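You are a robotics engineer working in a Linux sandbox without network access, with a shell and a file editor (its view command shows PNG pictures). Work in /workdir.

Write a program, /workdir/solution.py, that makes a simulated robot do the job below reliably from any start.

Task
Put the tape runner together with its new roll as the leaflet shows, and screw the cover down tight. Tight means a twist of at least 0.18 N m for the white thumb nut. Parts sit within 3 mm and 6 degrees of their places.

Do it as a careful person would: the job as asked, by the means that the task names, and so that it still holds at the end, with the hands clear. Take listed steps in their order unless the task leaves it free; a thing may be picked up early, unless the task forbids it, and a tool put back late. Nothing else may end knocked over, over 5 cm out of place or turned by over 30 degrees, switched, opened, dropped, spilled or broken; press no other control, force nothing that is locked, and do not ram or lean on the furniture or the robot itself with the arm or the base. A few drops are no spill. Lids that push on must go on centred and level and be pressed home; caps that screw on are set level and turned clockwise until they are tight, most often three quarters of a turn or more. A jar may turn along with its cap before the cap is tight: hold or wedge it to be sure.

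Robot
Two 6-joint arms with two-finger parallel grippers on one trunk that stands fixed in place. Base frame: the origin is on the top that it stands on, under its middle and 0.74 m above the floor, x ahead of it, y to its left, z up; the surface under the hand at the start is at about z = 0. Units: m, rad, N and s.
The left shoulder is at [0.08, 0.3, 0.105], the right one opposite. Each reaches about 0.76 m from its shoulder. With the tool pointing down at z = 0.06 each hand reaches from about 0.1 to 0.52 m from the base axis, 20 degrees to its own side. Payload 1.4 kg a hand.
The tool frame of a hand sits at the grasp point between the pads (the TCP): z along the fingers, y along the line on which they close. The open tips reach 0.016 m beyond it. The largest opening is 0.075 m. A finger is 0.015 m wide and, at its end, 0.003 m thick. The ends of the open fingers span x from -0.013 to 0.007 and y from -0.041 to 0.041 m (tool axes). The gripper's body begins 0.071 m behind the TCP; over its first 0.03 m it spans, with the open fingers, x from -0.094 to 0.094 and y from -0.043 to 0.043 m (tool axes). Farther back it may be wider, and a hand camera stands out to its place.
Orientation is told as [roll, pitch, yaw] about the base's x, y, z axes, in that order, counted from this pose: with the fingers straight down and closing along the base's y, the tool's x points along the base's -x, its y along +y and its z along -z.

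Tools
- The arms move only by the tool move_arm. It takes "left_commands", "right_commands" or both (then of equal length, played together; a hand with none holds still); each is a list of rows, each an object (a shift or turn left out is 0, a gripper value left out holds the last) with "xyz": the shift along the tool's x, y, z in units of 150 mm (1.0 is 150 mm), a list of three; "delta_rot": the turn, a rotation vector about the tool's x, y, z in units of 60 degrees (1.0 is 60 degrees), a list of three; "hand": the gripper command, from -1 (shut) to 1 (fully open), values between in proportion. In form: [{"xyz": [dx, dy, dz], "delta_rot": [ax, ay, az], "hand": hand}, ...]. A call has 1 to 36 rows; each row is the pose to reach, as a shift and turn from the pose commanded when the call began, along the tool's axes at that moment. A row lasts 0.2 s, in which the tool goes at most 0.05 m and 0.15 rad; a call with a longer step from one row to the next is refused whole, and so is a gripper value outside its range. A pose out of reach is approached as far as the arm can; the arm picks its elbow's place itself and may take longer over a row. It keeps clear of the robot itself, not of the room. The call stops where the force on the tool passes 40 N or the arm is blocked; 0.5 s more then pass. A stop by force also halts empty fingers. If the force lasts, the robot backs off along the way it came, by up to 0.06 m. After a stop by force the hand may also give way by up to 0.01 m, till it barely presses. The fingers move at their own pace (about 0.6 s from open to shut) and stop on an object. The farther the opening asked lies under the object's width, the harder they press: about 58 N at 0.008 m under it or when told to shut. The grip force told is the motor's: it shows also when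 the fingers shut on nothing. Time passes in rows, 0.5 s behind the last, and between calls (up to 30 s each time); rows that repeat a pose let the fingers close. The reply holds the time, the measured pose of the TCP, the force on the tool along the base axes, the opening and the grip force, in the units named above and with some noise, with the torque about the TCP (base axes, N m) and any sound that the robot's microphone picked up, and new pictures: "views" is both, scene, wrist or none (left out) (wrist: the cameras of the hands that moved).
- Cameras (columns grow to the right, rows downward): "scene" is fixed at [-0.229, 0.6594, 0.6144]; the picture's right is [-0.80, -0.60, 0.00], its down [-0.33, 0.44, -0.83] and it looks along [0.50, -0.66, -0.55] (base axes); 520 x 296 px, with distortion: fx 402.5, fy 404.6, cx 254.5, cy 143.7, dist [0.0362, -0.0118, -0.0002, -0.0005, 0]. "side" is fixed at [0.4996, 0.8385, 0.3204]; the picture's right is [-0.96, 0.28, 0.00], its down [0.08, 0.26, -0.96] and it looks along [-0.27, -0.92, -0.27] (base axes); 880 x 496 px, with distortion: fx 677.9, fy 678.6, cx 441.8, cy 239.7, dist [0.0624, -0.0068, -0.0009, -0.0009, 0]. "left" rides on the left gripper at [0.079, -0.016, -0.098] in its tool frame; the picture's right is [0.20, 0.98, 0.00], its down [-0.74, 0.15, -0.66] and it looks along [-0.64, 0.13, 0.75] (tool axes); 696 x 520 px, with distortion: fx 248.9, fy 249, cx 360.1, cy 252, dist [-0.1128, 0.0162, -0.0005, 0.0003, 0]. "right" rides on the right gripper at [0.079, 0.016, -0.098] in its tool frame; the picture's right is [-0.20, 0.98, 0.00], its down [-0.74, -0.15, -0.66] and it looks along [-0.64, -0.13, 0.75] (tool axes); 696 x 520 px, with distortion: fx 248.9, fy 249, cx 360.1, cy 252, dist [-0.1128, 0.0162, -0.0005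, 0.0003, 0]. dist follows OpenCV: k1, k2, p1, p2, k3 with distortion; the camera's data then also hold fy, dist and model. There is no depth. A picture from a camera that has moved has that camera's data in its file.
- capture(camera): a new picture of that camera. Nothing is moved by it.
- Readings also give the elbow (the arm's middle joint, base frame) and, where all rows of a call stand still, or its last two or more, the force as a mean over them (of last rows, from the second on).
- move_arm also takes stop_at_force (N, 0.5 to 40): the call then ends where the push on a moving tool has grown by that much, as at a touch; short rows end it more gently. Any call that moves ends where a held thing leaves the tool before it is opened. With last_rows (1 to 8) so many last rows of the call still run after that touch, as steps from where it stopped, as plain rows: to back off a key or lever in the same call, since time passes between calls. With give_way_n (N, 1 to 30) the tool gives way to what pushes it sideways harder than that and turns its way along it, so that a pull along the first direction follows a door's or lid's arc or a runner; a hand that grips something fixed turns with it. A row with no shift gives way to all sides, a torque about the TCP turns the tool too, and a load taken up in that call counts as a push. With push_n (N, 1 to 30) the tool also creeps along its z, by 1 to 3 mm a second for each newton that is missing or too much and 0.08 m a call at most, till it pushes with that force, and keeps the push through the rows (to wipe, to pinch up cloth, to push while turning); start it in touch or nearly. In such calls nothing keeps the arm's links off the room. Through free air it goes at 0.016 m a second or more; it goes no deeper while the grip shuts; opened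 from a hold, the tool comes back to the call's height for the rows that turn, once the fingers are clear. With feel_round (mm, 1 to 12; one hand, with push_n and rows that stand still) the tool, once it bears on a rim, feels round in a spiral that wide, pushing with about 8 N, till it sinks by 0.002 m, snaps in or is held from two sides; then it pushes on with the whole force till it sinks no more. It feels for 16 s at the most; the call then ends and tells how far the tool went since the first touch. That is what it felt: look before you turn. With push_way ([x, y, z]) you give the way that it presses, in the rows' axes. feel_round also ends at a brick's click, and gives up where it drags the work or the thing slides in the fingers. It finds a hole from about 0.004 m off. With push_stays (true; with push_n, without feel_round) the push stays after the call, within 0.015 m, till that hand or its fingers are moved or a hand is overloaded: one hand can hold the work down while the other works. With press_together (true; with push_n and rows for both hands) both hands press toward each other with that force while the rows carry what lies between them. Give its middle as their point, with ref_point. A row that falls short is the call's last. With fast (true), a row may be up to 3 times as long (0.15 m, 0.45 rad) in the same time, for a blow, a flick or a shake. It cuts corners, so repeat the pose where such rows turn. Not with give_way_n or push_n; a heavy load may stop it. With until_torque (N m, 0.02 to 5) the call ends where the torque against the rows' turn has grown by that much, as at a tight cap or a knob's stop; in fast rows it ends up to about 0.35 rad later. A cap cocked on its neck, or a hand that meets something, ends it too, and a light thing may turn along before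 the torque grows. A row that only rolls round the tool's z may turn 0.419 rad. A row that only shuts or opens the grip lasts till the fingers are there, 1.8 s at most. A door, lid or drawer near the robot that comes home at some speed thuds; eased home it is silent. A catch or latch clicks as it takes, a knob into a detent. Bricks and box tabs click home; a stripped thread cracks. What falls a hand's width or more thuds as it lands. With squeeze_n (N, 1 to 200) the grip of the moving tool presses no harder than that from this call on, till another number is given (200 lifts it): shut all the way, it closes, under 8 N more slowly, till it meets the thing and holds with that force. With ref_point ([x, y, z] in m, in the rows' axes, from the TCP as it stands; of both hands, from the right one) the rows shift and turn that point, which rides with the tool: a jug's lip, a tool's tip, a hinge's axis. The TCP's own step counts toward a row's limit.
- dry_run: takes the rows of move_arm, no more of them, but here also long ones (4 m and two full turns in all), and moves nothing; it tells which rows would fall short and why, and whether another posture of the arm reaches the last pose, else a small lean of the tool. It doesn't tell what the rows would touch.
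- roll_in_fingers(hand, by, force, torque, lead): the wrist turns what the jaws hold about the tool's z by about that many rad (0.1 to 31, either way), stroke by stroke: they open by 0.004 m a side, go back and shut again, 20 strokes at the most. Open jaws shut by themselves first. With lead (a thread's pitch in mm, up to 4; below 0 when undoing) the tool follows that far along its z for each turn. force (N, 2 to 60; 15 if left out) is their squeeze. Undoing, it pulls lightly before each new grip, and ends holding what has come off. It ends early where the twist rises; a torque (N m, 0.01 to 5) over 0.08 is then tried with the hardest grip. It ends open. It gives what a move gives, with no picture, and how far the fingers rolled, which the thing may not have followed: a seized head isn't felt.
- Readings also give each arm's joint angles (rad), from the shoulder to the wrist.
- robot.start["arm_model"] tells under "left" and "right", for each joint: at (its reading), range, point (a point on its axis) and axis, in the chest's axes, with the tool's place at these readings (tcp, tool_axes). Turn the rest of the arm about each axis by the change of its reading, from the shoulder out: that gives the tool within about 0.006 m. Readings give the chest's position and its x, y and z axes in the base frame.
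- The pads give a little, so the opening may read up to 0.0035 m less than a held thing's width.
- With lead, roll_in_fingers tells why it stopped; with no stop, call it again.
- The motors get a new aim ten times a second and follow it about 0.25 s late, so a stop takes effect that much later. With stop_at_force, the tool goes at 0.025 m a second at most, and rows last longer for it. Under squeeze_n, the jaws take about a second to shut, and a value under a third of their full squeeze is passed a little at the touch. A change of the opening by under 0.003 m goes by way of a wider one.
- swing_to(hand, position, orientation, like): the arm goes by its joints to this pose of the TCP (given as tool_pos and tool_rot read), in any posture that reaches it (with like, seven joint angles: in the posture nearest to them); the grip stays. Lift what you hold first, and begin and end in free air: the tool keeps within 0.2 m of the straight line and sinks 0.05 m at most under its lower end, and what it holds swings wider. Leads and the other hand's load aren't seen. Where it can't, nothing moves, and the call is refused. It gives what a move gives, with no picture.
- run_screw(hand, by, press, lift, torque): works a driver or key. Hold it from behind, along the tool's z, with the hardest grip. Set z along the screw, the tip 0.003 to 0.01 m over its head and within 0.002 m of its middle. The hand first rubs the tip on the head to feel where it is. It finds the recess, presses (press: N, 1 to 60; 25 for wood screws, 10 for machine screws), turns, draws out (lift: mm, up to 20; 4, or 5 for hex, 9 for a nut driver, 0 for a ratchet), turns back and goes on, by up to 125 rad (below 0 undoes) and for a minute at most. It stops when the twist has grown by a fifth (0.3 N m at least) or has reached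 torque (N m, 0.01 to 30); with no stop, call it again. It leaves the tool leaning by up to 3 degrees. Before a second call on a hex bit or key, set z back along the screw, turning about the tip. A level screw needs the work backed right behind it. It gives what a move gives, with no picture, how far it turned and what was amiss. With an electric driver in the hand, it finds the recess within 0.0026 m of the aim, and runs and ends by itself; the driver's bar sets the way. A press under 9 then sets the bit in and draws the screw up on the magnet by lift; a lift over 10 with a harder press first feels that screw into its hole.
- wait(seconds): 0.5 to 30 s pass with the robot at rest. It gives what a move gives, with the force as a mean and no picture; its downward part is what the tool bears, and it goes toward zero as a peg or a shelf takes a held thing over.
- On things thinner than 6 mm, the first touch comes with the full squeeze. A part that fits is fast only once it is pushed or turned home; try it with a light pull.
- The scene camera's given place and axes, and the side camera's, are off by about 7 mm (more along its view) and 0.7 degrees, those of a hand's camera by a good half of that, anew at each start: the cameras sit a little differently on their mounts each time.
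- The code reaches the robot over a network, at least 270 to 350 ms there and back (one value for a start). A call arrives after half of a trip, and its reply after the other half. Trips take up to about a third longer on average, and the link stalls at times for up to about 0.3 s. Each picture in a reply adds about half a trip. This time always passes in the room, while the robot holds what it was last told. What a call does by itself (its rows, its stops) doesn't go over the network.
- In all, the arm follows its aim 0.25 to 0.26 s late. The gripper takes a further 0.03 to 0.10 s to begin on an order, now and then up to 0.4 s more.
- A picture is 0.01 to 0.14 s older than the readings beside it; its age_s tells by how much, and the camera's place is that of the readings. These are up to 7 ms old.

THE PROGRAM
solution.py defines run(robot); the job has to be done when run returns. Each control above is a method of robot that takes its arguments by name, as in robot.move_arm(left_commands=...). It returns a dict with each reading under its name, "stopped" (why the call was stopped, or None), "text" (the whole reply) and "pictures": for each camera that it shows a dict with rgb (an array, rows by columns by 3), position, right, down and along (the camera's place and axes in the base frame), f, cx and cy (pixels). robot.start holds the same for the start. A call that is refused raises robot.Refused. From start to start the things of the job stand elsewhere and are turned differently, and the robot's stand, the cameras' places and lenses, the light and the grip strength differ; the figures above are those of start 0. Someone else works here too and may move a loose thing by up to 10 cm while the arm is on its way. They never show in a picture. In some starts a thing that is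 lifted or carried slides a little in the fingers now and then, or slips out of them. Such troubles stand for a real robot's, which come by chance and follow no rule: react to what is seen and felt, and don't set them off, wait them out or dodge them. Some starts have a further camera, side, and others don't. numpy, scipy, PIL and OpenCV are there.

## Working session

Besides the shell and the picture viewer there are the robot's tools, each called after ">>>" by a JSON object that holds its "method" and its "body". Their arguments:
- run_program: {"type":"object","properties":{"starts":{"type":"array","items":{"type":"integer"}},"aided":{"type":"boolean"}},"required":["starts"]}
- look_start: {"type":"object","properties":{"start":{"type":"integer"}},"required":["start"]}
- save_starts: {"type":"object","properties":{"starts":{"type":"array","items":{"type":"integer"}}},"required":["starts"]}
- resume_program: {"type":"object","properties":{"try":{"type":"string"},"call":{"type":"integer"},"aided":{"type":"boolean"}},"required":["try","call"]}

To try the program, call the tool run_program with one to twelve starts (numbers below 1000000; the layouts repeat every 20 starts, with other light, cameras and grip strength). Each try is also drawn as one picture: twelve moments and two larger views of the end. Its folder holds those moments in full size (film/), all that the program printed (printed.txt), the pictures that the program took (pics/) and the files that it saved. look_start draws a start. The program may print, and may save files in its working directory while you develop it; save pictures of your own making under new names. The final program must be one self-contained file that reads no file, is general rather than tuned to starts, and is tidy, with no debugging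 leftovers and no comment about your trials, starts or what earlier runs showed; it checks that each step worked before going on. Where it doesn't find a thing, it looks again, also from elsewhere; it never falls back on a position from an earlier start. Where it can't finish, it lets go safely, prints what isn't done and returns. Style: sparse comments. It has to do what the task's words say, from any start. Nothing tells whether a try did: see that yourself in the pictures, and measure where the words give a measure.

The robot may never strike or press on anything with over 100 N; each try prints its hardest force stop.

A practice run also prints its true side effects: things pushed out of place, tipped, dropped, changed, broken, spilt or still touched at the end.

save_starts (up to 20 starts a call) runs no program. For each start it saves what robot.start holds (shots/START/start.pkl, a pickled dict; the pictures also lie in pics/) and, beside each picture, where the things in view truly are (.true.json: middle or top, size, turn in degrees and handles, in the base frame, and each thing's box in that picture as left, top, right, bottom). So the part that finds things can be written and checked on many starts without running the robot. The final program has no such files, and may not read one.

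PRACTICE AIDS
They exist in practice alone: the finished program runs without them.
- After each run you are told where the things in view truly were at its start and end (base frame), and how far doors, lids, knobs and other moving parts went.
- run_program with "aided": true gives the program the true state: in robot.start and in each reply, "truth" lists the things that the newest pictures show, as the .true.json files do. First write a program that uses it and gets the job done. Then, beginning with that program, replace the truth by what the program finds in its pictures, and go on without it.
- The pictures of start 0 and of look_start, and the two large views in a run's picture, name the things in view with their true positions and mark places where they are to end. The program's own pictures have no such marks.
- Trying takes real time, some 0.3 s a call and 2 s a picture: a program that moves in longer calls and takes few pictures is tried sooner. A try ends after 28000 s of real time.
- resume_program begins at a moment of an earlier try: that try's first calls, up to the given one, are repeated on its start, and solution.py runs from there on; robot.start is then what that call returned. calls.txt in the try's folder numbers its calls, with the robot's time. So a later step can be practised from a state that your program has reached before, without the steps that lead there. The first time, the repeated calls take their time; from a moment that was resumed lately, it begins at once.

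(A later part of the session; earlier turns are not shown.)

```bash
cd /workdir; cat src/g_plan.py src/h_skills.py src/z_run.py
```

```text
# ---------------------------------------------------------------- planning

HOVER = 0.04


class Obstacles:
    def __init__(self, solids):
        self.solids = [solid for _, solid in solids]
        self.backs = [inv(T) for T, _ in solids]
        corners = [apply(T, solid.corners) for T, solid in solids]
        self.low = np.array([c.min(0) for c in corners]) - 0.025
        self.high = np.array([c.max(0) for c in corners]) + 0.025

    def gap(self, X):
        """The least distance of points from the table and the solids, up to 25 mm."""
        gap = min(X[:, 2].min(), 0.025)
        for i in np.flatnonzero(((self.low < X.max(0)) & (self.high > X.min(0))).all(1)):
            near = X[X[:, 2] < self.high[i, 2]]
            near = near[((near > self.low[i]) & (near < self.high[i])).all(1)]
            if len(near):
                gap = min(gap, self.solids[i].depth(apply(self.backs[i], near)).min())
        return gap


def grasp(shape, yaw, pitch, back=0.0):
    """The tool's pose in a thing's frame."""
    return frame(tool_axes(yaw, pitch), shape.grip) @ shift(*-PINCH) @ shift(z=-back)


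def spun(T, yaw, about):
    return shift(*about) @ frame(rot(UP * yaw)) @ shift(*-about) @ T


def lifted(T, height):
    return shift(z=height) @ T


def slant(G):
    """The angle between a grasp and the held thing's axis."""
    return np.arccos(np.clip(-G[2, 2], -1, 1))


def gape(shape):
    return min(shape.width + 0.016, OPEN)


class Planner(Scene):
    def __init__(self, robot):
        super().__init__(robot)
        self.reserved = []

    def obstacles(self, hand, *ignored, others=True):
        solids = self.fixtures() + self.board.solids()
        for thing in self.things:
            if thing.known and thing not in ignored and thing is not hand.load and not thing.rides(hand):
                solids += thing.solids()
        for other in self.hands:
            if others and other is not hand:
                solids += other.solids() + [(other.pose, CAMERA)]
        return Obstacles(solids)

    def cloud(self, hand, opening=None):
        cloud = hand_cloud(max(hand.opening, opening or 0))
        return np.vstack([cloud, apply(hand.load.local, hand.load.shape.cloud)]) if hand.load else cloud

    def crossings(self, hand, up, over):
        """Ways from one raised pose to another: direct, or drawn in toward the shoulder."""
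        direct = hand.arc(up, over)
        yield direct
        for T, pull in product((direct[len(direct) // 2], over, up), (0.05, 0.1)):
            via = shift(*unit((hand.arm.waist - T[:3, 3]) * [1, 1, 0]) * pull) @ T
            if hand.reaches(via):
                yield hand.arc(up, via) + hand.arc(via, over)

    def route(self, hand, goal, opening=None):
        """Up, across and down, as low as is clear."""
        obstacles, cloud = self.obstacles(hand), self.cloud(hand, opening)
        start, best = hand.pose, (0.002, None)
        for height in np.arange(min(start[2, 3], goal[2, 3]), 0.22, 0.008):
            up, over = hand.raised(start, height), hand.raised(goal, height)
            if up is None or over is None:
                break
            ends = min(obstacles.gap(apply(T, cloud)) for T in (up, over))
            for across in self.crossings(hand, up, over) if ends > best[0] else []:
                if min(hand.headroom(hand.joints(T)[0]) for T in across) < -3 * MM:
                    continue
                checked = [T for a, b in zip([up] + across, across) for T in straight(a, b, 0.015)]
                gap = min([ends] + [obstacles.gap(apply(T, cloud)) for T in checked])
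                if gap > best[0]:
                    rise = [] if up is start else straight(start, up, 0.015) + [up]
                    sink = [] if over is goal else [over] + straight(over, goal)
                    best = gap, rise + across + sink
                if gap > 0.013 or height < 0.1:
                    break
            if best[0] > 0.013:
                break
        return best[1]

    def strain(self, hand, *poses):
        """How awkward it is for an arm to be at these poses. Plans keep a margin for the grasp to come."""
        worst, margin = 0.0, hand.load is None
        for T in poses:
            q, slack = hand.joints(T)
            room = slack > 0.04 + 0.04 * margin and hand.headroom(q)
            if room <= 4 * MM * margin:
                return np.inf
            worst = max(worst, 0.06 / slack + 0.1 * q[5] ** 2 + 0.5 * np.cos(q[4]) ** 2 + np.exp(-room / 0.012))
        return worst + sum(4 * np.exp(-(distance(poses[0], T) / 0.025) ** 2) for T in hand.balked)

    def access(self, hand, obstacles, cloud, T, rise):
        """The cost of bringing the fingers to T and of rising from there."""
        cost = self.strain(hand, T, lifted(T, rise), T @ shift(z=-HOVER))
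        for pose in (T, T @ shift(z=-0.015), T @ shift(z=-0.03)):
            if cost < np.inf:
                gap = obstacles.gap(apply(pose, cloud))
                cost += np.inf if gap < (-0.5 if hand.load else 1.8) * MM else 0.5 * MM / max(gap, 0.3 * MM)
        return cost

    def pitches(self, thing):
        """The leans of the tool against a thing's axis that are worth a try, in degrees."""
        if tilt(thing.pose) < 12 * DEG:
            return (0, -8, -16, -24, -32, 8, 16, 24, 32)
        return (32, 20, 10, 0, -8, -16, -24, -32, -42, -52, -62, -70, -90, -105)

    def pickups(self, hand, thing):
        """Ways to take hold of a thing, as (cost, grasp), one for each that is held alike."""
        shape, T = thing.shape, thing.pose
        obstacles, cloud = self.obstacles(hand, thing, others=False), hand_cloud(gape(shape))
        own = Obstacles([(lifted(pose, 1), solid) for pose, solid in thing.solids()])
        yaws = np.arange(24) * 15 * DEG
        if thing is self.cover:
            yaws = yaws[::12]
        elif shape.round:
            yaws = yaws + heading(T[2, :2])
        found = {}
        for pitch in self.pitches(thing):
            for k, yaw in enumerate(yaws):
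                for back in (0, 2 * MM, 4 * MM):
                    G = grasp(shape, yaw, pitch * DEG, back)
                    if abs((T @ G)[2, 1]) > 0.4 or self.strain(hand, T @ G) == np.inf:
                        break
                    cost = self.access(hand, obstacles, cloud, T @ G, 0.025)
                    if cost < np.inf and own.gap(apply(lifted(T @ G, 1), cloud)) > 1.8 * MM:
                        cost += abs(pitch) / 30 + back / (5 * MM) + abs((T @ G)[2, 1])
                        key = (pitch, back) if shape.round else (pitch, k)
                        found[key] = min(found.get(key, (np.inf,)), (cost, G), key=first)
                        if not shape.round:
                            break
        return sorted(found.values(), key=first)

    def placing(self, hand, thing, G, targets, rise, bound=np.inf):
        """The best (cost, pose) to which a thing so held can be brought.

        The targets are (cost, function from the grasp to a pose or None), cheapest first.
        """
        obstacles = self.obstacles(hand, thing, others=False)
        cloud, best = hand_cloud(min(thing.shape.width + 0.01, OPEN)), (bound, None)
        for extra, target in targets:
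            aim = target(G) if extra < best[0] else None
            if aim is None:
                continue
            spins = range(24 if thing.shape.round and tilt(aim) < 60 * DEG else 1)
            poses = [spun(aim, k * 15 * DEG, apply(aim, thing.shape.middle)) for k in spins]
            for least, T in sorted(((self.strain(hand, T @ G, lifted(T @ G, rise)), T) for T in poses), key=first):
                if extra + least >= best[0]:
                    break
                best = min(best, (extra + self.access(hand, obstacles, cloud, T @ G, rise), T), key=first)
        return best

    def transfer(self, thing, targets, rise):
        """The best (cost, hand, grasp, pose) to bring a thing to one of the targets."""
        best = (np.inf, None, None, None)
        for hand in self.hands:
            way = 2 * min(norm(hand.pose[:3, 3] - thing.middle), 0.2)
            for cost, G in self.pickups(hand, thing):
                more, T = self.placing(hand, thing, G, targets, rise, best[0] - cost - way)
                if T is not None:
                    best = (cost + way + more, hand, G, T)
        return best

    def loose(self, but=None):
        return [thing for thing in self.things if thing.known and thing.parent is None and thing is not but]

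    def spacing(self, thing, T, others):
        """How far a thing at T would be from each of the others, seen from above."""
        outline = cv2.convexHull(apply(T, thing.shape.corners)[:, :2].astype(np.float32))
        return [-max(cv2.pointPolygonTest(outline, point, True) for point in points) for points in others]

    def outline(self, thing, T):
        """Points round a thing at T, and one in its middle, seen from above."""
        hull = cv2.convexHull(apply(T, thing.shape.corners)[:, :2].astype(np.float32))[:, 0]
        points = np.vstack([np.linspace(a, b, int(norm(b - a) / 0.015) + 1, False)
                            for a, b in zip(hull, np.roll(hull, -1, 0))])
        return np.vstack([points[::1 + len(points) // 30], points.mean(0)]).tolist()

    def laid(self, thing, R, place):
        """The pose of a thing turned by R whose middle is over that place, or None on an edge."""
        T = frame(R, np.r_[place, 0] - R @ thing.shape.middle)
        corners = apply(T, thing.shape.corners)
        over, local = self.overhang(corners), apply(inv(self.board.pose), corners)
        if local[:, 0].max() > 0.12 or over.min() < 0.015 and over.max() > -0.008:
            return None
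        return lifted(T, BOARD * (over.max() < 0) - corners[:, 2].min())

    def reach(self, points):
        return cdist(np.reshape(points, (-1, 3))[:, :2], [hand.arm.waist[:2] for hand in self.hands])

    def siting(self, T):
        """How ill the case would lie for the work on it."""
        pins = apply(T, np.array(list(PINS.values())) * MM)
        reach = self.reach(pins)
        if self.overhang(pins).max() > -0.012 or self.overhang(pins[0]) > -0.025 or tilt(T) > 1.5 * DEG:
            return np.inf
        return (4 * ramp(reach[0].min(), 0.37, 0.45) + 2 * ramp(reach.max(0), 0.42, 0.54).sum()
                + 4 * ramp(pins[:, 0].min(), 0.22, 0.14))

    def sites(self):
        """Places for the case, as (cost, pose, things in the way), the best first."""
        others, found = self.loose(self.case), []
        outlines = [self.outline(thing, thing.pose) for thing in others]
        for yaw, x, y in product(np.arange(18) * 20 * DEG, np.arange(0.22, 0.4, 0.015), np.arange(-0.12, 0.15, 0.02)):
            T = self.laid(self.case, rot(UP * yaw), (x, y))
            if T is not None and self.siting(T) < 1.2:
                gaps = np.array(self.spacing(self.case, T, outlines))
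                cost = self.siting(T) + 0.4 * (1 - T[:3, 0] @ self.cover.pose[:3, 0])
                cost += np.where(gaps < 0.012, 4, np.exp(-gaps / 0.025)).sum()
                found.append((cost, T, [thing for thing, gap in zip(others, gaps) if gap < 0.012]))
        return sorted(found, key=first)

    def stood(self, thing, place, G):
        """The pose in which to let go of a round thing so that it ends up standing."""
        lean = max(slant(G) - 36 * DEG, 0)
        return self.laid(thing, rot(G[:3, 1] * lean), place) if lean < 27 * DEG else None

    def spots(self, thing):
        """Targets at which to put a thing down clear of the others and well in reach."""
        turns = [(0, np.eye(3))]
        if not thing.shape.round:
            turns = [(0.4 * (1 - np.cos(a)), rot(UP * (heading(self.case.pose[:, 0]) + a)))
                     for a in np.arange(12) * 30 * DEG]
        outlines, places = [self.outline(other, other.pose) for other in self.loose(thing)] + self.reserved, []
        for (cost, R), x, y in product(turns, np.arange(0.16, 0.46, 0.025), np.arange(-0.3, 0.45, 0.025)):
            T, reach = self.laid(thing, R, (x, y)), self.reach((x, y, 0))
            gaps = np.array(self.spacing(thing, T, outlines) if T is not None else [0])
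            if (gaps > 0.018).all():
                cost += 2 * np.exp(-gaps / 0.03).sum() + 2 * ramp(reach.min(), 0.36, 0.46)
                cost += 2 * ramp(reach.min(), 0.26, 0.16) + ramp(x, 0.22, 0.14) + norm(thing.middle[:2] - (x, y))
                places.append((cost, T, (x, y)))
        places = sorted(places, key=first)
        places = places[:6] + places[6::max(4, len(places) // 12)]
        if not thing.shape.round:
            return [(cost, lambda G, T=T: T) for cost, T, _ in places]
        targets = [(cost, partial(self.stood, thing, place)) for cost, _, place in places]
        # What lies on its side can be stood up only when it lies across an arm's reach.
        axis = thing.pose[:3, 2]
        for (cost, _, place), side in product(places, (-1, 1)) if abs(axis[2]) < 0.6 else ():
            waist = self.hands[self.reach((*place, 0)).argmin()].arm.waist
            yaw = heading(place - waist[:2]) + side * 90 * DEG - heading(axis)
            R = rot(UP * yaw) @ between(axis, axis * [1, 1, 0]) @ thing.pose[:3, :3]
            targets.append((cost + 6, lambda G, T=self.laid(thing, R, place): T))
        return sorted(targets, key=first)

    def share(self, hand, thing, T):
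        """How much of a thing's outline a hand at T would see."""
        return self.tracer(hand, hand.lens, thing, T)(inv(T @ hand.mount) @ thing.pose)[1]

    def viewpoint(self, thing, tried):
        """The best (hand, pose, line of sight) from which a free hand sees a thing."""
        point, options = thing.middle, []
        for hand in self.hands:
            radial = heading(point - hand.arm.waist)
            for turn, pitch, farther, ahead, aside in product(
                    (0, 35, -35, 70, -70, 105, -105), (0, -15, -30, -45), (0, 0.04, 0.09),
                    (0.25, 0.45), (0, 0.6, -0.6)) if not hand.load else ():
                R = tool_axes(radial + turn * DEG, pitch * DEG)
                way = R @ unit([-ahead, aside, 1])
                T = frame(R, point - (0.125 + thing.shape.radius + farther) * way - R @ hand.mount[:3, 3])
                cost = np.arccos(-way[2]) / 0.5 + farther / 0.06 + abs(aside) / 2
                cost += 2 * norm(T[:3, 3] - hand.pose[:3, 3])
                cost += sum(3 * np.exp(-(norm(way - old) / 0.35) ** 2) for old in tried)
                options.append((cost, hand, T, way))
        obstacles = {hand: self.obstacles(hand, others=False) for hand in self.hands}
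        best = (np.inf, None, None, None)
        for cost, hand, T, way in sorted(options, key=first):
            if cost < best[0]:
                cost += self.strain(hand, T)
            if cost < best[0] and obstacles[hand].gap(apply(T, self.cloud(hand))) > 0.014:
                best = min(best, (cost + 6 * (1 - self.share(hand, thing, T)), hand, T, way), key=first)
        return best[1:]


# ---------------------------------------------------------------- handling

# Poses to look round from: x, y, yaw, pitch. The first three are clear of the shelves wherever the board is.
LOOKOUTS = [(0.29, 0.1, -45, -5), (0.2, 0.29, -10, 0), (0.25, 0.42, 25, -5), (0.36, 0.12, -30, -15),
            (0.38, 0.27, 0, -5)]


class Handler(Planner):
    surveys = 0

    def other(self, hand):
        return self.hands[hand is self.hands[0]]

    def move(self, hand, poses, opening=None, **options):
        if not hand.follow(poses, opening, **options):
            raise Setback(f"the {hand.side} hand was stopped: {hand.stopped}")
        if hand.load and hand.opening < hand.load.shape.width - 4.5 * MM:
            raise Setback(f"the {hand.load.name} has slipped out")

    def glide(self, hand, goal, step=0.012, **options):
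        self.move(hand, straight(hand.pose, goal, step), **options)

    def drive(self, hand, goal, opening=None):
        way = self.route(hand, goal, opening)
        if way is None:
            raise Setback(f"no clear way for the {hand.side} hand")
        self.move(hand, way, opening)

    def park(self, hand):
        if distance(hand.pose, hand.lookout(*PARK)) > 0.02:
            self.drive(hand, hand.lookout(*PARK))

    def travel(self, hand, goal, opening=None):
        self.park(self.other(hand))
        self.drive(hand, goal, opening)

    def survey(self):
        """Finds the board and the things, from high enough to touch nothing."""
        shots = []
        for hand in self.hands:
            start = View(self.robot.start["pictures"][hand.side])
            hand.calibrate(start)
            for pose in LOOKOUTS[:1 + 2 * self.surveys] + [PARK]:
                self.move(hand, hand.arc(hand.pose, hand.lookout(*pose)), rest=2)
                shots.append((hand, hand.reply, self.picture(hand)))
            shots.insert(-1, (hand, self.robot.start, start))
        self.surveys = 1
        if not self.find_board(shots):
            raise Setback("the board is not to be found")
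        for hand, reply, view in shots:
            hand.read(reply)
            self.study(hand, view, seek=True)
        self.search(self.things)

    def search(self, things):
        """Looks all over the table until these things are known."""
        for place, hand in product(LOOKOUTS[::-1], self.hands):
            if not all(thing.known for thing in things) and not hand.load and hand.reaches(hand.lookout(*place)):
                self.travel(hand, hand.lookout(*place), OPEN)
                self.study(hand, self.picture(hand), seek=True)

    def examine(self, hand, thing):
        """Looks at a loose thing closely, with an open mind on how it leans."""
        view = self.picture(hand)
        thing.stale = thing not in self.study(hand, view, [thing])
        if not thing.stale and thing.shape.round and not thing.resting and not self.on_case(thing):
            self.detect(hand, view, thing, [shift(*thing.middle - thing.shape.middle)], thorough=True)
        return not thing.stale

    def locate(self, thing):
        """Looks for a missing thing where it was last, and then all over the table."""
        tried = []
        while thing.local[:3, 3].any() and len(tried) < 3 and (thing.stale or not thing.known):
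            hand, pose, way = self.viewpoint(thing, tried)
            if hand is None:
                break
            tried.append(way)
            self.travel(hand, pose)
            self.examine(hand, thing)
        thing.known &= not thing.stale
        self.search([thing])
        if not thing.known:
            raise Setback(f"the {thing.name} is not to be found")

    def plan(self, thing, targets, rise):
        """The best transfer, taking either end of a lying tube for its foot."""
        best = self.transfer(thing, targets(), rise)
        if thing.shape.reversible and tilt(thing.pose) > 60 * DEG:
            thing.flip()
            other = self.transfer(thing, targets(), rise)
            if other[0] < best[0]:
                return other
            thing.flip()
        return best

    def take(self, thing, targets, rise=0.02):
        """Picks up a thing so that it can go to one of the targets. Returns whether there was a way."""
        for _ in range(4):
            self.locate(thing)
            _, hand, G, _ = self.plan(thing, targets, rise)
            if hand is None:
                return False
            expected = thing.pose @ G
            self.travel(hand, expected @ shift(z=-HOVER), gape(thing.shape))
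            if self.examine(hand, thing) and distance(expected, thing.pose @ G) < 8 * MM:
                self.pick(hand, thing, G)
                return True
        raise Setback(f"the {thing.name} is not where it seemed")

    def pick(self, hand, thing, G):
        for back in (0.018, 0):
            self.glide(hand, thing.pose @ G @ shift(z=-back))
            expected = thing.pose @ G
            thing.stale = not self.look(hand, thing)
            if thing.stale or distance(expected, thing.pose @ G) > 6 * MM:
                raise Setback(f"the {thing.name} is not between the fingers")
        if not hand.settle(thing.pose @ G, 1.2 * MM, 2) or distance(hand.pose, thing.pose @ G) > 5 * MM:
            raise Setback(f"the {hand.side} hand does not get to the {thing.name}")
        hand.grip(0)
        if abs(hand.opening - thing.shape.width + 1.5 * MM) > 3 * MM:
            hand.grip(gape(thing.shape))
            thing.stale = True
            raise Setback(f"the {thing.name} is not gripped squarely")
        self.hold(hand, thing)

    def hold(self, hand, thing):
        """Takes in that the pads have centred and squared what they hold."""
        thing.attach(hand)
        hand.load = thing
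        thing.loosen(doubt([0.6 * MM, 3 * MM, 0.4 * MM], [0.06, 0.015, 0.06], shift(*-PINCH) @ thing.local))
        across, grip = thing.local[1, :3], thing.shape.grip
        axes = np.eye(3)[::2] if thing is self.cover else [UP]
        J = np.array([np.r_[across, cross(grip, across)]] + [np.r_[0, 0, 0, cross(a, across)] for a in axes])
        error = -np.r_[apply(thing.local, grip)[1], np.dot(axes, across)]
        self.filter.assume(J @ self.filter.select(thing.slots), error, np.r_[0.25 * MM, [0.01] * len(axes)])

    def holding(self, hand, T):
        """The hand's pose at which its load is at T."""
        return T @ inv(hand.load.local)

    def release(self, hand, covariance):
        thing, hand.load = hand.load, None
        thing.attach(None)
        thing.loosen(covariance)
        thing.stale = True
        hand.grip(min(thing.shape.width + 0.01, OPEN))

    def withdraw(self, hand):
        for length in np.array([1, 0.75, 0.5, 0.25]) * HOVER:
            if hand.reaches(hand.pose @ shift(z=-length)):
                return self.glide(hand, hand.pose @ shift(z=-length))

    def put_down(self, hand, targets):
        """Puts what a hand holds at one of the targets. Returns whether there was a way."""
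        thing = hand.load
        _, T = self.placing(hand, thing, inv(thing.local), targets, 0.02)
        if T is None:
            return False
        self.travel(hand, self.holding(hand, lifted(T, 0.012)))
        self.look(hand, thing)
        self.glide(hand, self.holding(hand, lifted(T, -MM)), 0.004, rest=2)
        self.release(hand, doubt(2 * MM, 0.04))
        if thing.shape.round and 3 * DEG < tilt(T) < 45 * DEG:
            thing.put(None, self.laid(thing, np.eye(3), thing.middle[:2]), spread(3 * MM, 0.05))
        self.withdraw(hand)
        self.examine(hand, thing)
        return True

    def let_go(self, hand):
        """Lowers what a hand holds until it touches, and opens."""
        height = apply(hand.load.pose, hand.load.shape.corners)[:, 2].min()
        hand.slide(lifted(hand.pose, -height), 0.004, stop_at_force=8)
        self.release(hand, doubt(0.01, 0.1))
        self.withdraw(hand)

    def recover(self, hand):
        """Takes stock of a hand's grip after a setback and lifts it out of harm's way."""
        thing = hand.load
        if hand.stopped and "left the tool" not in hand.stopped:
            hand.back_off()
        if thing:
            hand.grip(0)
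        if thing and hand.opening < thing.shape.width - 4.5 * MM:
            print(f"The {thing.name} has slipped out.")
            self.release(hand, doubt(0.01, 0.1))
            thing.put(None, lifted(thing.pose, BOARD - thing.pose[2, 3]), spread(0.01, 0.1))
            thing.known = False
        for height in (0.1, 0.085, 0.07):
            up = hand.raised(hand.pose, height)
            if up is not None:
                return hand.slide(up, 0.008)


def run(robot):
    job = Assembler(robot)
    job.work()
    job.stand_clear()
    if job.tight:
        print("The tape runner is put together and its cover is screwed down tight.")
    else:
        left = [f"fitting the {part.name}" for part in job.parts[job.fitted:]]
        print("Not done:", ", ".join(left + ["tightening the thumb nut"]))
```

```bash
cd /workdir; cat src/c_view.py src/d_filter.py; cat dev/lib.py dev/rec.py dev/ed.py dev/tr.sh dev/ov.sh
```

```text
# ---------------------------------------------------------------- pictures

class View:
    """A hand camera's picture, white-balanced on the gripper's grey body."""

    def __init__(self, picture):
        rgb = picture["rgb"]
        self.focal = np.array([picture["f"], picture.get("fy", picture["f"])])
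        self.centre = np.array([picture["cx"], picture["cy"]])
        self.distortion = np.array(picture.get("dist", np.zeros(5)), float)
        self.size = np.array(rgb.shape[1::-1])
        self.told = frame(orthogonal([picture[k] for k in ("right", "down", "along")]), picture["position"])
        column = int(self.centre[0])
        grey = rgb[-45:-5, column - 25:column + 25].mean((0, 1)) + 1
        self.image = (rgb * (grey.mean() / grey)).astype(np.float32)

    def pixels(self, X):
        xy = X[..., :2] / np.maximum(X[..., 2:], 0.005)
        x, y = xy[..., 0], xy[..., 1]
        r2 = x * x + y * y
        k1, k2, p1, p2 = self.distortion[:4]
        skew = np.stack([2 * p1 * x * y + p2 * (r2 + 2 * x * x),
                         2 * p2 * x * y + p1 * (r2 + 2 * y * y)], -1)
        return (xy * (1 + k1 * r2 + k2 * r2 * r2)[..., None] + skew) * self.focal + self.centre

    def rays(self, uv):
        X = np.concatenate([(uv - self.centre) / self.focal, np.ones(uv.shape[:-1] + (1,))], -1)
        for _ in range(15):
            X[..., :2] += (uv - self.pixels(X)) / self.focal
        return X

    def shows(self, X, margin=4):
        uv = self.pixels(X)
        return (X[..., 2] > 0.02) & ((uv > margin) & (uv < self.size - 1 - margin)).all(-1)

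    def colours(self, uv):
        uv = uv.astype(np.float32)
        return cv2.remap(self.image, uv[..., 0], uv[..., 1], cv2.INTER_LINEAR,
                         borderMode=cv2.BORDER_REPLICATE)

    def find_edges(self, uv, normal, reach, rule):
        """Offset along each normal to the best edge that fits the rule, and its weight."""
        t = np.arange(-round(2 * reach) - 4, round(2 * reach) + 5) / 2
        line = uv[:, None] + t[:, None] * normal[:, None]
        along = (normal[:, ::-1] * [1, -1])[:, None]
        colour = sum(self.colours(line + k * along) for k in (-1, 0, 1)) / 3
        slope = norm(colour[:, 2:] - colour[:, :-2], axis=2)
        before, here, after, t = slope[:, 2:-4], slope[:, 3:-3], slope[:, 4:-2], t[4:-4]
        peak = (here >= before) & (here > after) & (here > 3)
        score = peak * rule(colour[:, :-8], colour[:, 8:]) * here / (here + 40)
        best = (score * np.exp(-0.5 * (t / reach) ** 2)).argmax(1)
        rows = np.arange(len(best))
        found = score[rows, best] > 0
        a, b, c = before[rows, best], here[rows, best], after[rows, best]
        return t[best] + found * 0.25 * (a - c) / np.minimum(a - 2 * b + c, -1e-6), found * b / (b + 12)

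    def best_shift(self, traces, reach):
        """The shift in the picture at which an outline meets most edges."""
        steps = np.arange(-reach, reach + 0.1, 1.0 if reach < 12 else 1.5)
        shifts = np.stack(np.meshgrid(steps, steps), -1).reshape(-1, 2)
        total = np.zeros(len(shifts))
        for trace in traces:
            uv, normal = trace.uv[::2, None] + shifts, trace.normal[::2, None]
            inner, outer = self.colours(uv - 1.6 * normal), self.colours(uv + 1.6 * normal)
            contrast = norm(inner - outer, axis=2)
            total += (trace.rule(inner, outer) * contrast / (contrast + 25)).sum(0)
        return shifts[np.argmax(total * (1 - 0.1 * (norm(shifts, axis=1) / reach) ** 2))]


class Trace:
    """Points on an edge of a model, where the picture should show them."""

    def __init__(self, view, T, points, tangents, rule, telling=1, slop=0.0):
        self.points, self.rule, self.telling = points, rule, telling
        self.slop = slop * view.focal[0] / norm(apply(T, points[0]))
        self.uv = view.pixels(apply(T, points))
        along = view.pixels(apply(T, points + 1e-5 * tangents)) - self.uv
        self.normal = along[:, ::-1] * [1, -1] / (norm(along, axis=1)[:, None] + 1e-15)


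def silhouette(view, T, corners):
    seen = apply(T, corners)
    if (seen[:, 2] < 0.02).any():
        seen = seen[seen[:, 2] >= 0.02]
        corners = apply(inv(T), seen)
    if len(corners) < 3:
        return np.empty((0, 3)), np.empty((0, 3))
    flat = seen[:, :2] / seen[:, 2:] * view.focal
    begin = cv2.convexHull(flat.astype(np.float32), returnPoints=False)[:, 0]
    end = np.roll(begin, -1)
    length = norm(flat[end] - flat[begin], axis=1) + 1e-9
    run = np.r_[0, np.cumsum(length)]
    count = int(np.clip(run[-1] / 2, 16, 300))
    s = (np.arange(count) + 0.5) * run[-1] / count
    k = np.searchsorted(run, s) - 1
    edge = corners[end[k]] - corners[begin[k]]
    return (corners[begin[k]] + edge * ((s - run[k]) / length[k])[:, None],
            edge / (norm(edge, axis=1)[:, None] + 1e-12))


def hidden(X, blockers):
    """Which points (camera frame) lie behind any of the (pose, solid, margin) blockers.

    A blocker with a margin below zero hides what is in front of it too.
    """
    hid = np.zeros(len(X), bool)
    way = X / norm(X, axis=1)[:, None]
    X = X - 3 * MM * way
    for T, solid, margin in blockers:
        near = ~hid & (norm(np.cross(way, apply(T, solid.middle)), axis=1) < solid.radius + abs(margin))
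        if near.any():
            back = inv(T)
            hid[near] = solid.pierced(back[:3, 3], apply(back, X[near]), abs(margin))[int(margin < 0)]
    return hid


def trace_shape(view, T, shape, blockers):
    """The shape's edges in sight, and the share of its telling edges that they make up."""
    eye = inv(T)[:3, 3]
    traces, possible, in_sight = [], 0, 0
    for edge in shape.edges:
        if edge.facing and edge.facing * unit(eye - edge.corners.mean(0))[2] < 0.2:
            continue
        points, tangents = edge.sample(view, T)
        if not len(points):
            continue
        shown, backed = points[:, 2] >= edge.above, np.zeros(len(points), bool)
        for solid in shape.solids:
            before, met = solid.pierced(eye, points, -0.15 * MM)
            shown &= ~before
            backed |= met
        X = apply(T, points)
        clear = view.shows(X)
        clear[clear] = ~hidden(X[clear], blockers)
        for rule, where in ((edge.outer, ~backed), (edge.inner, backed)):
            if rule is None:
                continue
            use = shown & where & clear
            if edge.telling == 1:
                possible += (shown & where).sum()
                in_sight += use.sum()
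            if use.any():
                traces.append(Trace(view, T, points[use], tangents[use], rule, edge.telling, edge.slop))
    return traces, in_sight / max(possible, 1)


class Fit:
    """Fits a pose in the camera's frame to a picture's edges, held by a prior.

    The seventh unknown is how far all edges seem grown by blur, in pixels.
    """

    def __init__(self, view, T, covariance, tracer, noise=0.3):
        self.view, self.T, self.start, self.noise = view, T, T, noise
        self.quality = self.score = self.count = self.groups = self.surprise = self.grown = 0.0
        self.prior = np.linalg.inv(covariance)
        traces, self.share = tracer(T)
        traces = [t for t in traces if t.telling]
        if sum(len(t.uv) for t in traces) < 12:
            return
        uv, J = self.slopes(*(np.vstack([getattr(t, k) for t in traces]) for k in ("points", "normal")))
        reach = min(3 * np.sqrt(np.percentile((J @ covariance * J).sum(1), 90)), 30)
        size = np.ptp(uv, axis=0).max()
        if reach > size / 6:
            move = view.best_shift(traces, reach)
            self.solve([(t, t.normal @ move, np.ones(len(t.uv))) for t in traces], 1.5)
            reach = size / 6
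        while reach > 3.5:
            self.refine(tracer, reach)
            reach *= 0.6
        for reach in (3, 2, 1.5):
            self.refine(tracer, reach)

    def slopes(self, points, normal):
        X = apply(self.T, points)
        uv = self.view.pixels(X)
        slope = ((self.view.pixels(X + np.eye(3)[:, None] * 1e-6) - uv) * normal).sum(2).T * 1e6
        slope = slope @ self.T[:3, :3]
        return uv, np.c_[slope, np.cross(points, slope)]

    def refine(self, tracer, reach):
        traces, self.share = tracer(self.T)
        traces = [t for t in traces if t.telling or reach <= 6]
        self.quality = self.score = self.count = 0
        if any(t.telling for t in traces):
            self.solve([(t, *self.view.find_edges(t.uv, t.normal, reach + t.slop, t.rule)) for t in traces],
                       reach / 4)

    def solve(self, found, scale):
        points = np.vstack([t.points for t, _, _ in found])
        normal = np.vstack([t.normal for t, _, _ in found])
        target = np.vstack([t.uv + offset[:, None] * t.normal for t, offset, _ in found])
        weight = np.concatenate([w for _, _, w in found])
        telling = np.concatenate([np.full(len(w), t.telling) for t, _, w in found])
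        slop = np.concatenate([np.full(len(w), 1 + t.slop / self.noise) for t, _, w in found])
        # Neighbouring points err alike, so a long outline counts as fewer of them.
        sigma = self.noise * max(2.0, np.sqrt(len(points) / 30)) * max(1, scale * 2)
        for _ in range(3):
            uv, J = self.slopes(points, normal)
            J = np.c_[J, np.ones(len(J))] / slop[:, None]
            error = (((uv - target) * normal).sum(1) + self.grown) / slop
            W = weight ** 2 / (1 + (error / scale) ** 2) / sigma ** 2
            info, pull = J.T @ (J * W[:, None]), -J.T @ (W * error)
            info[6, 6] += 0.15 ** -2
            pull[6] -= self.grown * 0.15 ** -2
            total, offset = info.copy(), untwist(inv(self.start) @ self.T)
            total[:6, :6] += self.prior
            step = np.linalg.solve(total, pull - np.r_[self.prior @ offset, 0])
            self.T, self.grown = self.T @ twist(step), self.grown + step[6]
        self.info = info[:6, :6] - np.outer(info[:6, 6], info[6, :6]) / info[6, 6]
        self.pull = pull[:6] - info[:6, 6] * pull[6] / info[6, 6] + self.info @ offset
        self.surprise = offset @ self.prior @ offset
        self.count, self.groups = (telling > 0).sum(), sum((telling == k).sum() > 7 for k in (1, 2))
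        met = (weight > 0) / (1 + (error / (2.7 * self.noise)) ** 4)
        shares = [(met[telling == k].sum() + 2) / ((telling == k).sum() + 2) for k in (1, 2)]
        self.quality = min(shares[0], 1.4 * shares[1])
        self.score = np.mean(np.sqrt(weight) / (1 + (error / (1.5 * self.noise)) ** 2))


# ---------------------------------------------------------------- estimation

class Filter:
    """One Kalman filter over the arms' errors and the things' poses."""

    def __init__(self):
        self.covariance, self.members = np.zeros((0, 0)), []

    def enrol(self, member, sigma):
        member.slots = len(self.covariance) + np.arange(len(sigma))
        self.covariance = block_diag(self.covariance, np.diag(sigma ** 2))
        self.members.append(member)

    def select(self, slots):
        return np.eye(len(self.covariance))[slots]

    def rewrite(self, slots, J, sigma=0.0):
        """Makes the unknowns in these slots J times all unknowns, plus noise."""
        self.covariance[slots] = J @ self.covariance
        self.covariance[:, slots] = self.covariance @ J.T
        self.covariance[slots, slots] += sigma ** 2

    def project(self, J):
        return J @ self.covariance @ J.T

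    def fuse(self, J, info, pull, floor=0.0):
        """Takes in evidence on J times the unknowns, given in information form."""
        gain = self.covariance @ J.T @ np.linalg.inv(np.eye(len(J)) + info @ (self.project(J) + floor))
        self.covariance -= gain @ info @ J @ self.covariance
        self.covariance = (self.covariance + self.covariance.T) / 2
        for member in self.members:
            member.nudge(gain[member.slots] @ pull)

    def assume(self, J, error, sigma, limit=np.inf):
        """Takes in that J times the unknowns equals error, unless that is too unlikely."""
        if error @ np.linalg.solve(self.project(J) + np.diag(sigma ** 2), error) > limit:
            return False
        self.fuse(J, np.diag(sigma ** -2.0), error / sigma ** 2)
        return True


class Thing:
    """A rigid thing that lies in the room, sits on the case or rides in a hand."""

    def __init__(self, name, shape, filter_):
        self.name, self.shape, self.filter = name, shape, filter_
        self.parent, self.local = None, np.eye(4)
        self.known = self.resting = self.stale = False
        filter_.enrol(self, np.ones(6))

    @property
    def pose(self):
        return self.local if self.parent is None else self.parent.pose @ self.local

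    @property
    def middle(self):
        return apply(self.pose, self.shape.middle)

    def jacobian(self):
        J = self.filter.select(self.slots)
        return J if self.parent is None else J + carry(self.local) @ self.parent.jacobian()

    def nudge(self, step):
        self.local = self.local @ twist(step)

    def loosen(self, covariance):
        self.filter.covariance[np.ix_(self.slots, self.slots)] += covariance
        self.resting &= np.trace(covariance[3:5, 3:5]) < 1e-4

    def put(self, parent, local, sigma):
        self.parent, self.local, self.known, self.resting = parent, local, True, False
        self.filter.rewrite(self.slots, 0 * self.filter.select(self.slots), sigma)

    def attach(self, parent):
        T, J = self.pose, self.jacobian()
        if parent is not None:
            T = inv(parent.pose) @ T
            J = J - carry(T) @ parent.jacobian()
        self.parent, self.local, self.resting = parent, T, False
        self.filter.rewrite(self.slots, J)

    def flip(self):
        """Takes the other end of a reversible thing for its foot."""
        self.local = self.local @ self.shape.flip
        self.filter.rewrite(self.slots, carry(self.shape.flip) @ self.filter.select(self.slots))

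    def rides(self, other):
        return self.parent is other or isinstance(self.parent, Thing) and self.parent.rides(other)

    def solids(self):
        T = self.pose
        return [(T, solid) for solid in self.shape.solids]
import glob,pickle,os
for _f in sorted(glob.glob('/workdir/src/[a-y]_*.py')): exec(compile(open(_f).read(),_f,'exec'))
def load(run,start=None):
    return pickle.load(open(glob.glob(f'/workdir/runs/{run:03d}_start{"*" if start is None else start}/log.pkl')[0],'rb'))
def save(im,n='/tmp/a.png'): cv2.imwrite(n,np.ascontiguousarray(np.clip(im,0,255).astype(np.uint8)[...,::-1]))
def zoom(a,s): return cv2.resize(a,None,fx=s,fy=s,interpolation=cv2.INTER_CUBIC)
def tile(ims,n):
    h=max(i.shape[0] for i in ims);w=max(i.shape[1] for i in ims)
    ims=[np.pad(i,((0,h-i.shape[0]),(0,w-i.shape[1]),(0,0))) for i in ims]
    while len(ims)%n: ims.append(ims[0]*0)
    return np.vstack([np.hstack(ims[i:i+n]) for i in range(0,len(ims),n)])
def crop(v,traces,size=300,label='',pad=8,raw=False):
    p=np.vstack([t.uv for t in traces]);c=(p.min(0)+p.max(0))/2;r=(p.max(0)-p.min(0)).max()/2+pad;s=size/2/r
    M=np.array([[-s,0,size/2+s*c[0]],[0,-s,size/2+s*c[1]]])
    im=np.clip(cv2.warpAffine(v.image,M,(size,size),flags=cv2.INTER_CUBIC),0,255).astype(np.uint8)
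    for t in [] if raw else traces:
        off,w=v.find_edges(t.uv,t.normal,1.5,t.rule)
        for u,o,ww in zip(t.uv,off,w):
            cv2.circle(im,tuple(((M@np.r_[u,1])*16).astype(int)),16,((0,255,0) if t.telling else (0,255,255)) if ww>0 and abs(o)<.6 else (255,0,0),-1,cv2.LINE_AA,4)
    cv2.putText(im,label,(2,12),0,.42,(0,0,0),3);cv2.putText(im,label,(2,12),0,.42,(255,255,255));return im
def pic(p):
    if not isinstance(p['rgb'],bytes): return p
    im=cv2.imdecode(np.frombuffer(p['rgb'],np.uint8),1);return {**p,'rgb':im[...,::-1].copy() if p.get('bgr') else im}
class Stub:
    def __init__(s,start): s.start=start
NAMES={'cover':'runner cover','case':'runner case','large wheel':'large','small wheel':'small','tape roll':'new tape','spool':'red','guide roller':'green','nose roller':'black','thumb nut':'nut','board':'board'}
def tru(truth,name):
    t=[x for x in truth if NAMES[name] in x['name']];return t[0] if t else None
def overlay(sc,hand,view,things=None,s=1):
    im=np.clip(zoom(view.image,s),0,255).astype(np.uint8)
    for t in things or [sc.board]+sc.things:
        if not t.known: continue
        for tr in trace_shape(view,inv(hand.pose@hand.mount)@t.pose,t.shape,sc.blockers(hand,t))[0]:
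            off,w=view.find_edges(tr.uv,tr.normal,1.5,tr.rule)
            for u,o,ww in zip(tr.uv,off,w):
                cv2.circle(im,tuple((((u+.5)*s-.5)*16).astype(int)),12,((0,255,0) if tr.telling else (0,255,255)) if ww>0 and abs(o)<.8 else (255,0,0),-1,cv2.LINE_AA,4)
    return np.ascontiguousarray(im[::-1,::-1])
_rec=open('/workdir/dev/rec.py').read()
exec(_rec[:_rec.index('class _Rec')])
class Run:
    def __init__(s,run,start=None):
        s.dir=os.path.dirname(glob.glob(f'/workdir/runs/{run:03d}_start{"*" if start is None else start}/log.pkl')[0])
        s.log=pickle.load(open(s.dir+'/log.pkl','rb'));s.states=pickle.load(open(s.dir+'/states.pkl','rb'))
        st=s.log[0][2];s.sc=Assembler(Stub(st))
        for h in s.sc.hands: h.lens=View(pic(st['pictures'][h.side]))
    def at(s,n):
        "state just before picture n is studied"
        _restore(s.sc,s.states[n]);side=s.log[n][1]['camera']
        return s.sc,s.sc.hands[side=='right'],View(pic(s.log[n][2]['pictures'][side]))
    def thing(s,name): return next(t for t in s.sc.things+[s.sc.board] if t.name.startswith(name))
    def show(s,n,name,size=400,pad=25,raw=False):
        sc,h,v=s.at(n);t=s.thing(name);f=sc.measure(h,v,t)
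        tr=trace_shape(v,f.T,t.shape,sc.blockers(h,t))[0]
        if not tr: tr=trace_shape(v,f.T,t.shape,[])[0]
        return crop(v,tr,size,f'{n} q{f.quality:.2f} sc{f.score:.2f} sh{f.share:.2f} n{f.count}',pad,raw)
restore=_restore


# ---- dev recorder
import pickle as _pickle, traceback as _tb, time as _time, sys as _sys
np.set_printoptions(precision=1,suppress=True,linewidth=200)
def _dump(sc):
    names={id(x):x.name for x in sc.things+[sc.board]};names.update({id(h):h.side for h in sc.hands});names[id(None)]=None
    return dict(cov=sc.filter.covariance.astype(np.float64).copy(),
        hands=[dict(offsets=h.offsets,play=h.play,base=h.base,q=h.q,aim=h.aim,mount=h.mount,load=names[id(h.load)],reply={k:v for k,v in h.reply.items() if k not in('pictures','truth','text')}) for h in sc.hands],
        things=[dict(parent=names[id(t.parent)],local=t.local,known=t.known,resting=t.resting,stale=t.stale) for t in sc.things+[sc.board]],
        extra={k:v for k,v in vars(sc).items() if isinstance(v,(bool,int,float,np.bool_,np.ndarray)) or k=='reserved'})
def _restore(sc,d):
    by={x.name:x for x in sc.things+[sc.board]};by.update({h.side:h for h in sc.hands});by[None]=None
    for h,s in zip(sc.hands,d['hands']):
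        h.read(s['reply']);h.offsets,h.play,h.base,h.q,h.mount,h.load=s['offsets'],s['play'],s['base'],s['q'],s['mount'],by[s['load']];h.nudge(np.zeros(18));h.aim=s.get('aim',h.reading)
    for t,s in zip(sc.things+[sc.board],d['things']):
        t.parent,t.local,t.known,t.resting=by[s['parent']],s['local'],s['known'],s['resting'];t.stale=s.get('stale',False)
    sc.filter.covariance=d['cov'].copy();vars(sc).update(d['extra'])
class _Rec:
    def __init__(s, robot):
        s._r=robot; s.start=robot.start; s.Refused=robot.Refused; s.log=[('start',{},s._strip(robot.start))]; s.n=0; s.states={}; s.sc=None
    def _strip(s, r):
        r=dict(r)
        if r.get('pictures'):
            r['pictures']={k:{**p,'rgb':cv2.imencode('.jpg',p['rgb'][...,::-1],[cv2.IMWRITE_JPEG_QUALITY,98,cv2.IMWRITE_JPEG_SAMPLING_FACTOR,cv2.IMWRITE_JPEG_SAMPLING_FACTOR_444])[1].tobytes(),'bgr':1} for k,p in r['pictures'].items() if k in('left','right')}
        return r
    def __getattr__(s, name):
        if name.startswith('_'): raise AttributeError(name)
        f=getattr(s._r,name)
        def call(**kw):
            r=f(**kw); s.n+=1; s.log.append((name,kw,s._strip(r)))
            if name=='capture' and s.sc: s.states[s.n]=_dump(s.sc)
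            if name!='move_arm' and name!='capture': print('   ',s.n,name,kw,r['text'][:300].replace('\n',' '))
            return r
        return call
def _fmt(a):
    if isinstance(a,Thing): return a.name
    if isinstance(a,Hand): return a.side
    if isinstance(a,float): return '%.4f'%a
    if isinstance(a,np.ndarray) and a.shape==(4,4): return str((a[:3,3]*1000).round())
    if isinstance(a,(bool,int,str)) or a is None: return str(a)
    if isinstance(a,tuple): return '('+','.join(map(_fmt,a))+')'
    return '.'
def _trace(cls,name,state=False):
    if not hasattr(cls,name): return
    f=getattr(cls,name)
    def g(self,*a,**k):
        REC.sc=self
        if state: REC.states[('at',REC.n)]=_dump(self)
        print(f'#{REC.n} {name}',*map(_fmt,a));return f(self,*a,**k)
    setattr(cls,name,g)
def _install():
    for n in 'survey take pick put_down release line_up hold take_case take_part clear recover snug stand_clear'.split(): _trace(Assembler,n)
    for n in 'fit_part present tighten step'.split(): _trace(Assembler,n,True)
    follow,accept,track,detect,transfer,grip=Hand.follow,Scene.accept,Scene.track,Scene.detect,Planner.transfer,Hand.grip
    def _follow(h,poses,*a,**k):
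        r=follow(h,poses,*a,**k);e=poses[-1][:3,3]-h.pose[:3,3]
        m=''
        if h.load and h.load.name in SEATS and norm(REC.sc.misfit(h.load)[:2,3])<.02: x=untwist(REC.sc.misfit(h.load));m=f'misfit {x[:3]*1000} {x[3:]/DEG}'
        print(f'   {REC.n} mv {h.side[0]} n{len(poses)} at {(h.pose[:3,3]*1000).round()} short {e*1000} {rotvec(poses[-1][:3,:3]@h.pose[:3,:3].T)/DEG} F{h.force} T{h.torque[2]:.2f} w{h.opening*1000:.1f} {(h.stopped or "")[:110]} {h.reply.get("sound") or ""} {m}');return r
    def _grip(h,*a,**k):
        grip(h,*a,**k);print(f'   {REC.n} grip {a} -> {h.opening*1000:.1f} F{h.force} {h.stopped or ""}')
    def _accept(s,h,t,fit):
        s._last=fit;accept(s,h,t,fit)
    def _track(s,h,v,t,wanted):
        b=inv(h.pose)@t.pose;s._last=None;r=track(s,h,v,t,wanted)
        if wanted:
            f=s._last or s.measure(h,v,t);a=inv(h.pose)@t.pose;m=''
            if t.name in SEATS and s.case.known and norm(s.misfit(t)[:2,3])<.02: x=untwist(s.misfit(t));m=f'misfit {x[:3]*1000} {x[3:]/DEG}'
            print(f'   {REC.n} see {t.name} {r} q{f.quality:.2f} sc{f.score:.2f} sh{f.share:.2f} su{f.surprise:.0f} d{(a[:3,3]-b[:3,3])*1000} {rotvec(a[:3,:3]@b[:3,:3].T)/DEG} tilt{tilt(t.pose)/DEG:.1f}{"r"*bool(t.resting)} {m}')
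        return r
    def _detect(s,h,v,t,*a,**k):
        r=detect(s,h,v,t,*a,**k)
        if r: print(f'   {REC.n} detect {t.name} {(t.middle*1000).round()} tilt{tilt(t.pose)/DEG:.1f}{"r"*bool(t.resting)}')
        return r
    def _transfer(s,t,*a,**k):
        t0=_time.process_time();r=transfer(s,t,*a,**k)
        if r[1]:
            P,Q=t.pose@r[2],r[3]@r[2]
            print(f'   plan {t.name} cost{r[0]:.1f} {r[1].side} pitch {np.arcsin(P[2,0])/DEG:.0f}->{np.arcsin(Q[2,0])/DEG:.0f} yaw {heading(-P[:2,0])/DEG:.0f}->{heading(-Q[:2,0])/DEG:.0f} to {_fmt(r[3])} {_time.process_time()-t0:.1f}s')
        else: print('   plan',t.name,'none')
        return r
    Hand.follow,Scene.accept,Scene.track,Scene.detect,Planner.transfer,Hand.grip=_follow,_accept,_track,_detect,_transfer,_grip
def _pic(p):
    if not isinstance(p['rgb'],bytes): return p
    im=cv2.imdecode(np.frombuffer(p['rgb'],np.uint8),1);return {**p,'rgb':im[...,::-1].copy() if p.get('bgr') else im}
def resumed(robot,folder,call):
    log=_pickle.load(open(f'/workdir/runs/{folder}/log.pkl','rb'));states=_pickle.load(open(f'/workdir/runs/{folder}/states.pkl','rb'))
    now=robot.start;st=dict(log[0][2]);st['pictures']={k:_pic(p) for k,p in st['pictures'].items()}
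    robot.start=st;robot.log=log[:1]+[None]*call;robot.n=call
    sc=Assembler(robot)
    for h in sc.hands: h.lens=View(st['pictures'][h.side])
    _restore(sc,states[('at',call)] if ('at',call) in states else states[call]);robot.sc=sc
    return sc
class _Tee:
    def __init__(s): s.lines=[]
    def write(s,x): s.lines.append(x)
    def flush(s): pass
_run=run
def run(robot):
    global REC
    REC=rec=_Rec(robot); t=_time.process_time();_install();out=_sys.stdout;_sys.stdout=tee=_Tee()
    try: _run(rec)
    except Exception: _tb.print_exc(file=_sys.stdout)
    _sys.stdout=out;text=''.join(tee.lines);open('trace.txt','w').write(text)
    print('\n'.join(l[:160] for l in text.split('\n') if l and l[0] not in '# ')[-900:])
    print('calls',rec.n,'pics',sum(1 for l in rec.log if l and l[0]=='capture'),'cpu',round(_time.process_time()-t))
    _pickle.dump(rec.log,open('log.pkl','wb'));_pickle.dump(rec.states,open('states.pkl','wb'))
def edit(f,*pairs):
    s=open('/workdir/src/'+f).read()
    for a,b in zip(pairs[::2],pairs[1::2]):
        assert a in s,(f,a)
        s=s.replace(a,b)
    open('/workdir/src/'+f,'w').write(s)
def between(f,a,b,new):
    s=open('/workdir/src/'+f).read();i=s.index(a);j=s.index(b,i) if b else len(s)
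    open('/workdir/src/'+f,'w').write(s[:i]+new+s[j:])
#!/bin/bash
# tr.sh RUN START FROM TO : trace lines by call number
awk -v a=$3 -v b=$4 '{ if (match($0,/^(#|   )[0-9]+/)) { n=substr($0,RSTART,RLENGTH); gsub(/[# ]/,"",n); n=n+0 } if (n>=a && n<=b) print }' /workdir/runs/$(printf %03d $1)_start$2/trace.txt | sed -E 's/  +/ /g; s/\[ /[/g; s/ \]/]/g; s/; the commanded.*//' | cut -c1-${5:-170}
#!/bin/bash
grep -v '^   [0-9]' /workdir/runs/$(printf %03d $1)_start$2/trace.txt | grep -v -E 'line_up| hold | release | present |step$| take |recover| pick |fit_part' | cut -c1-110
```

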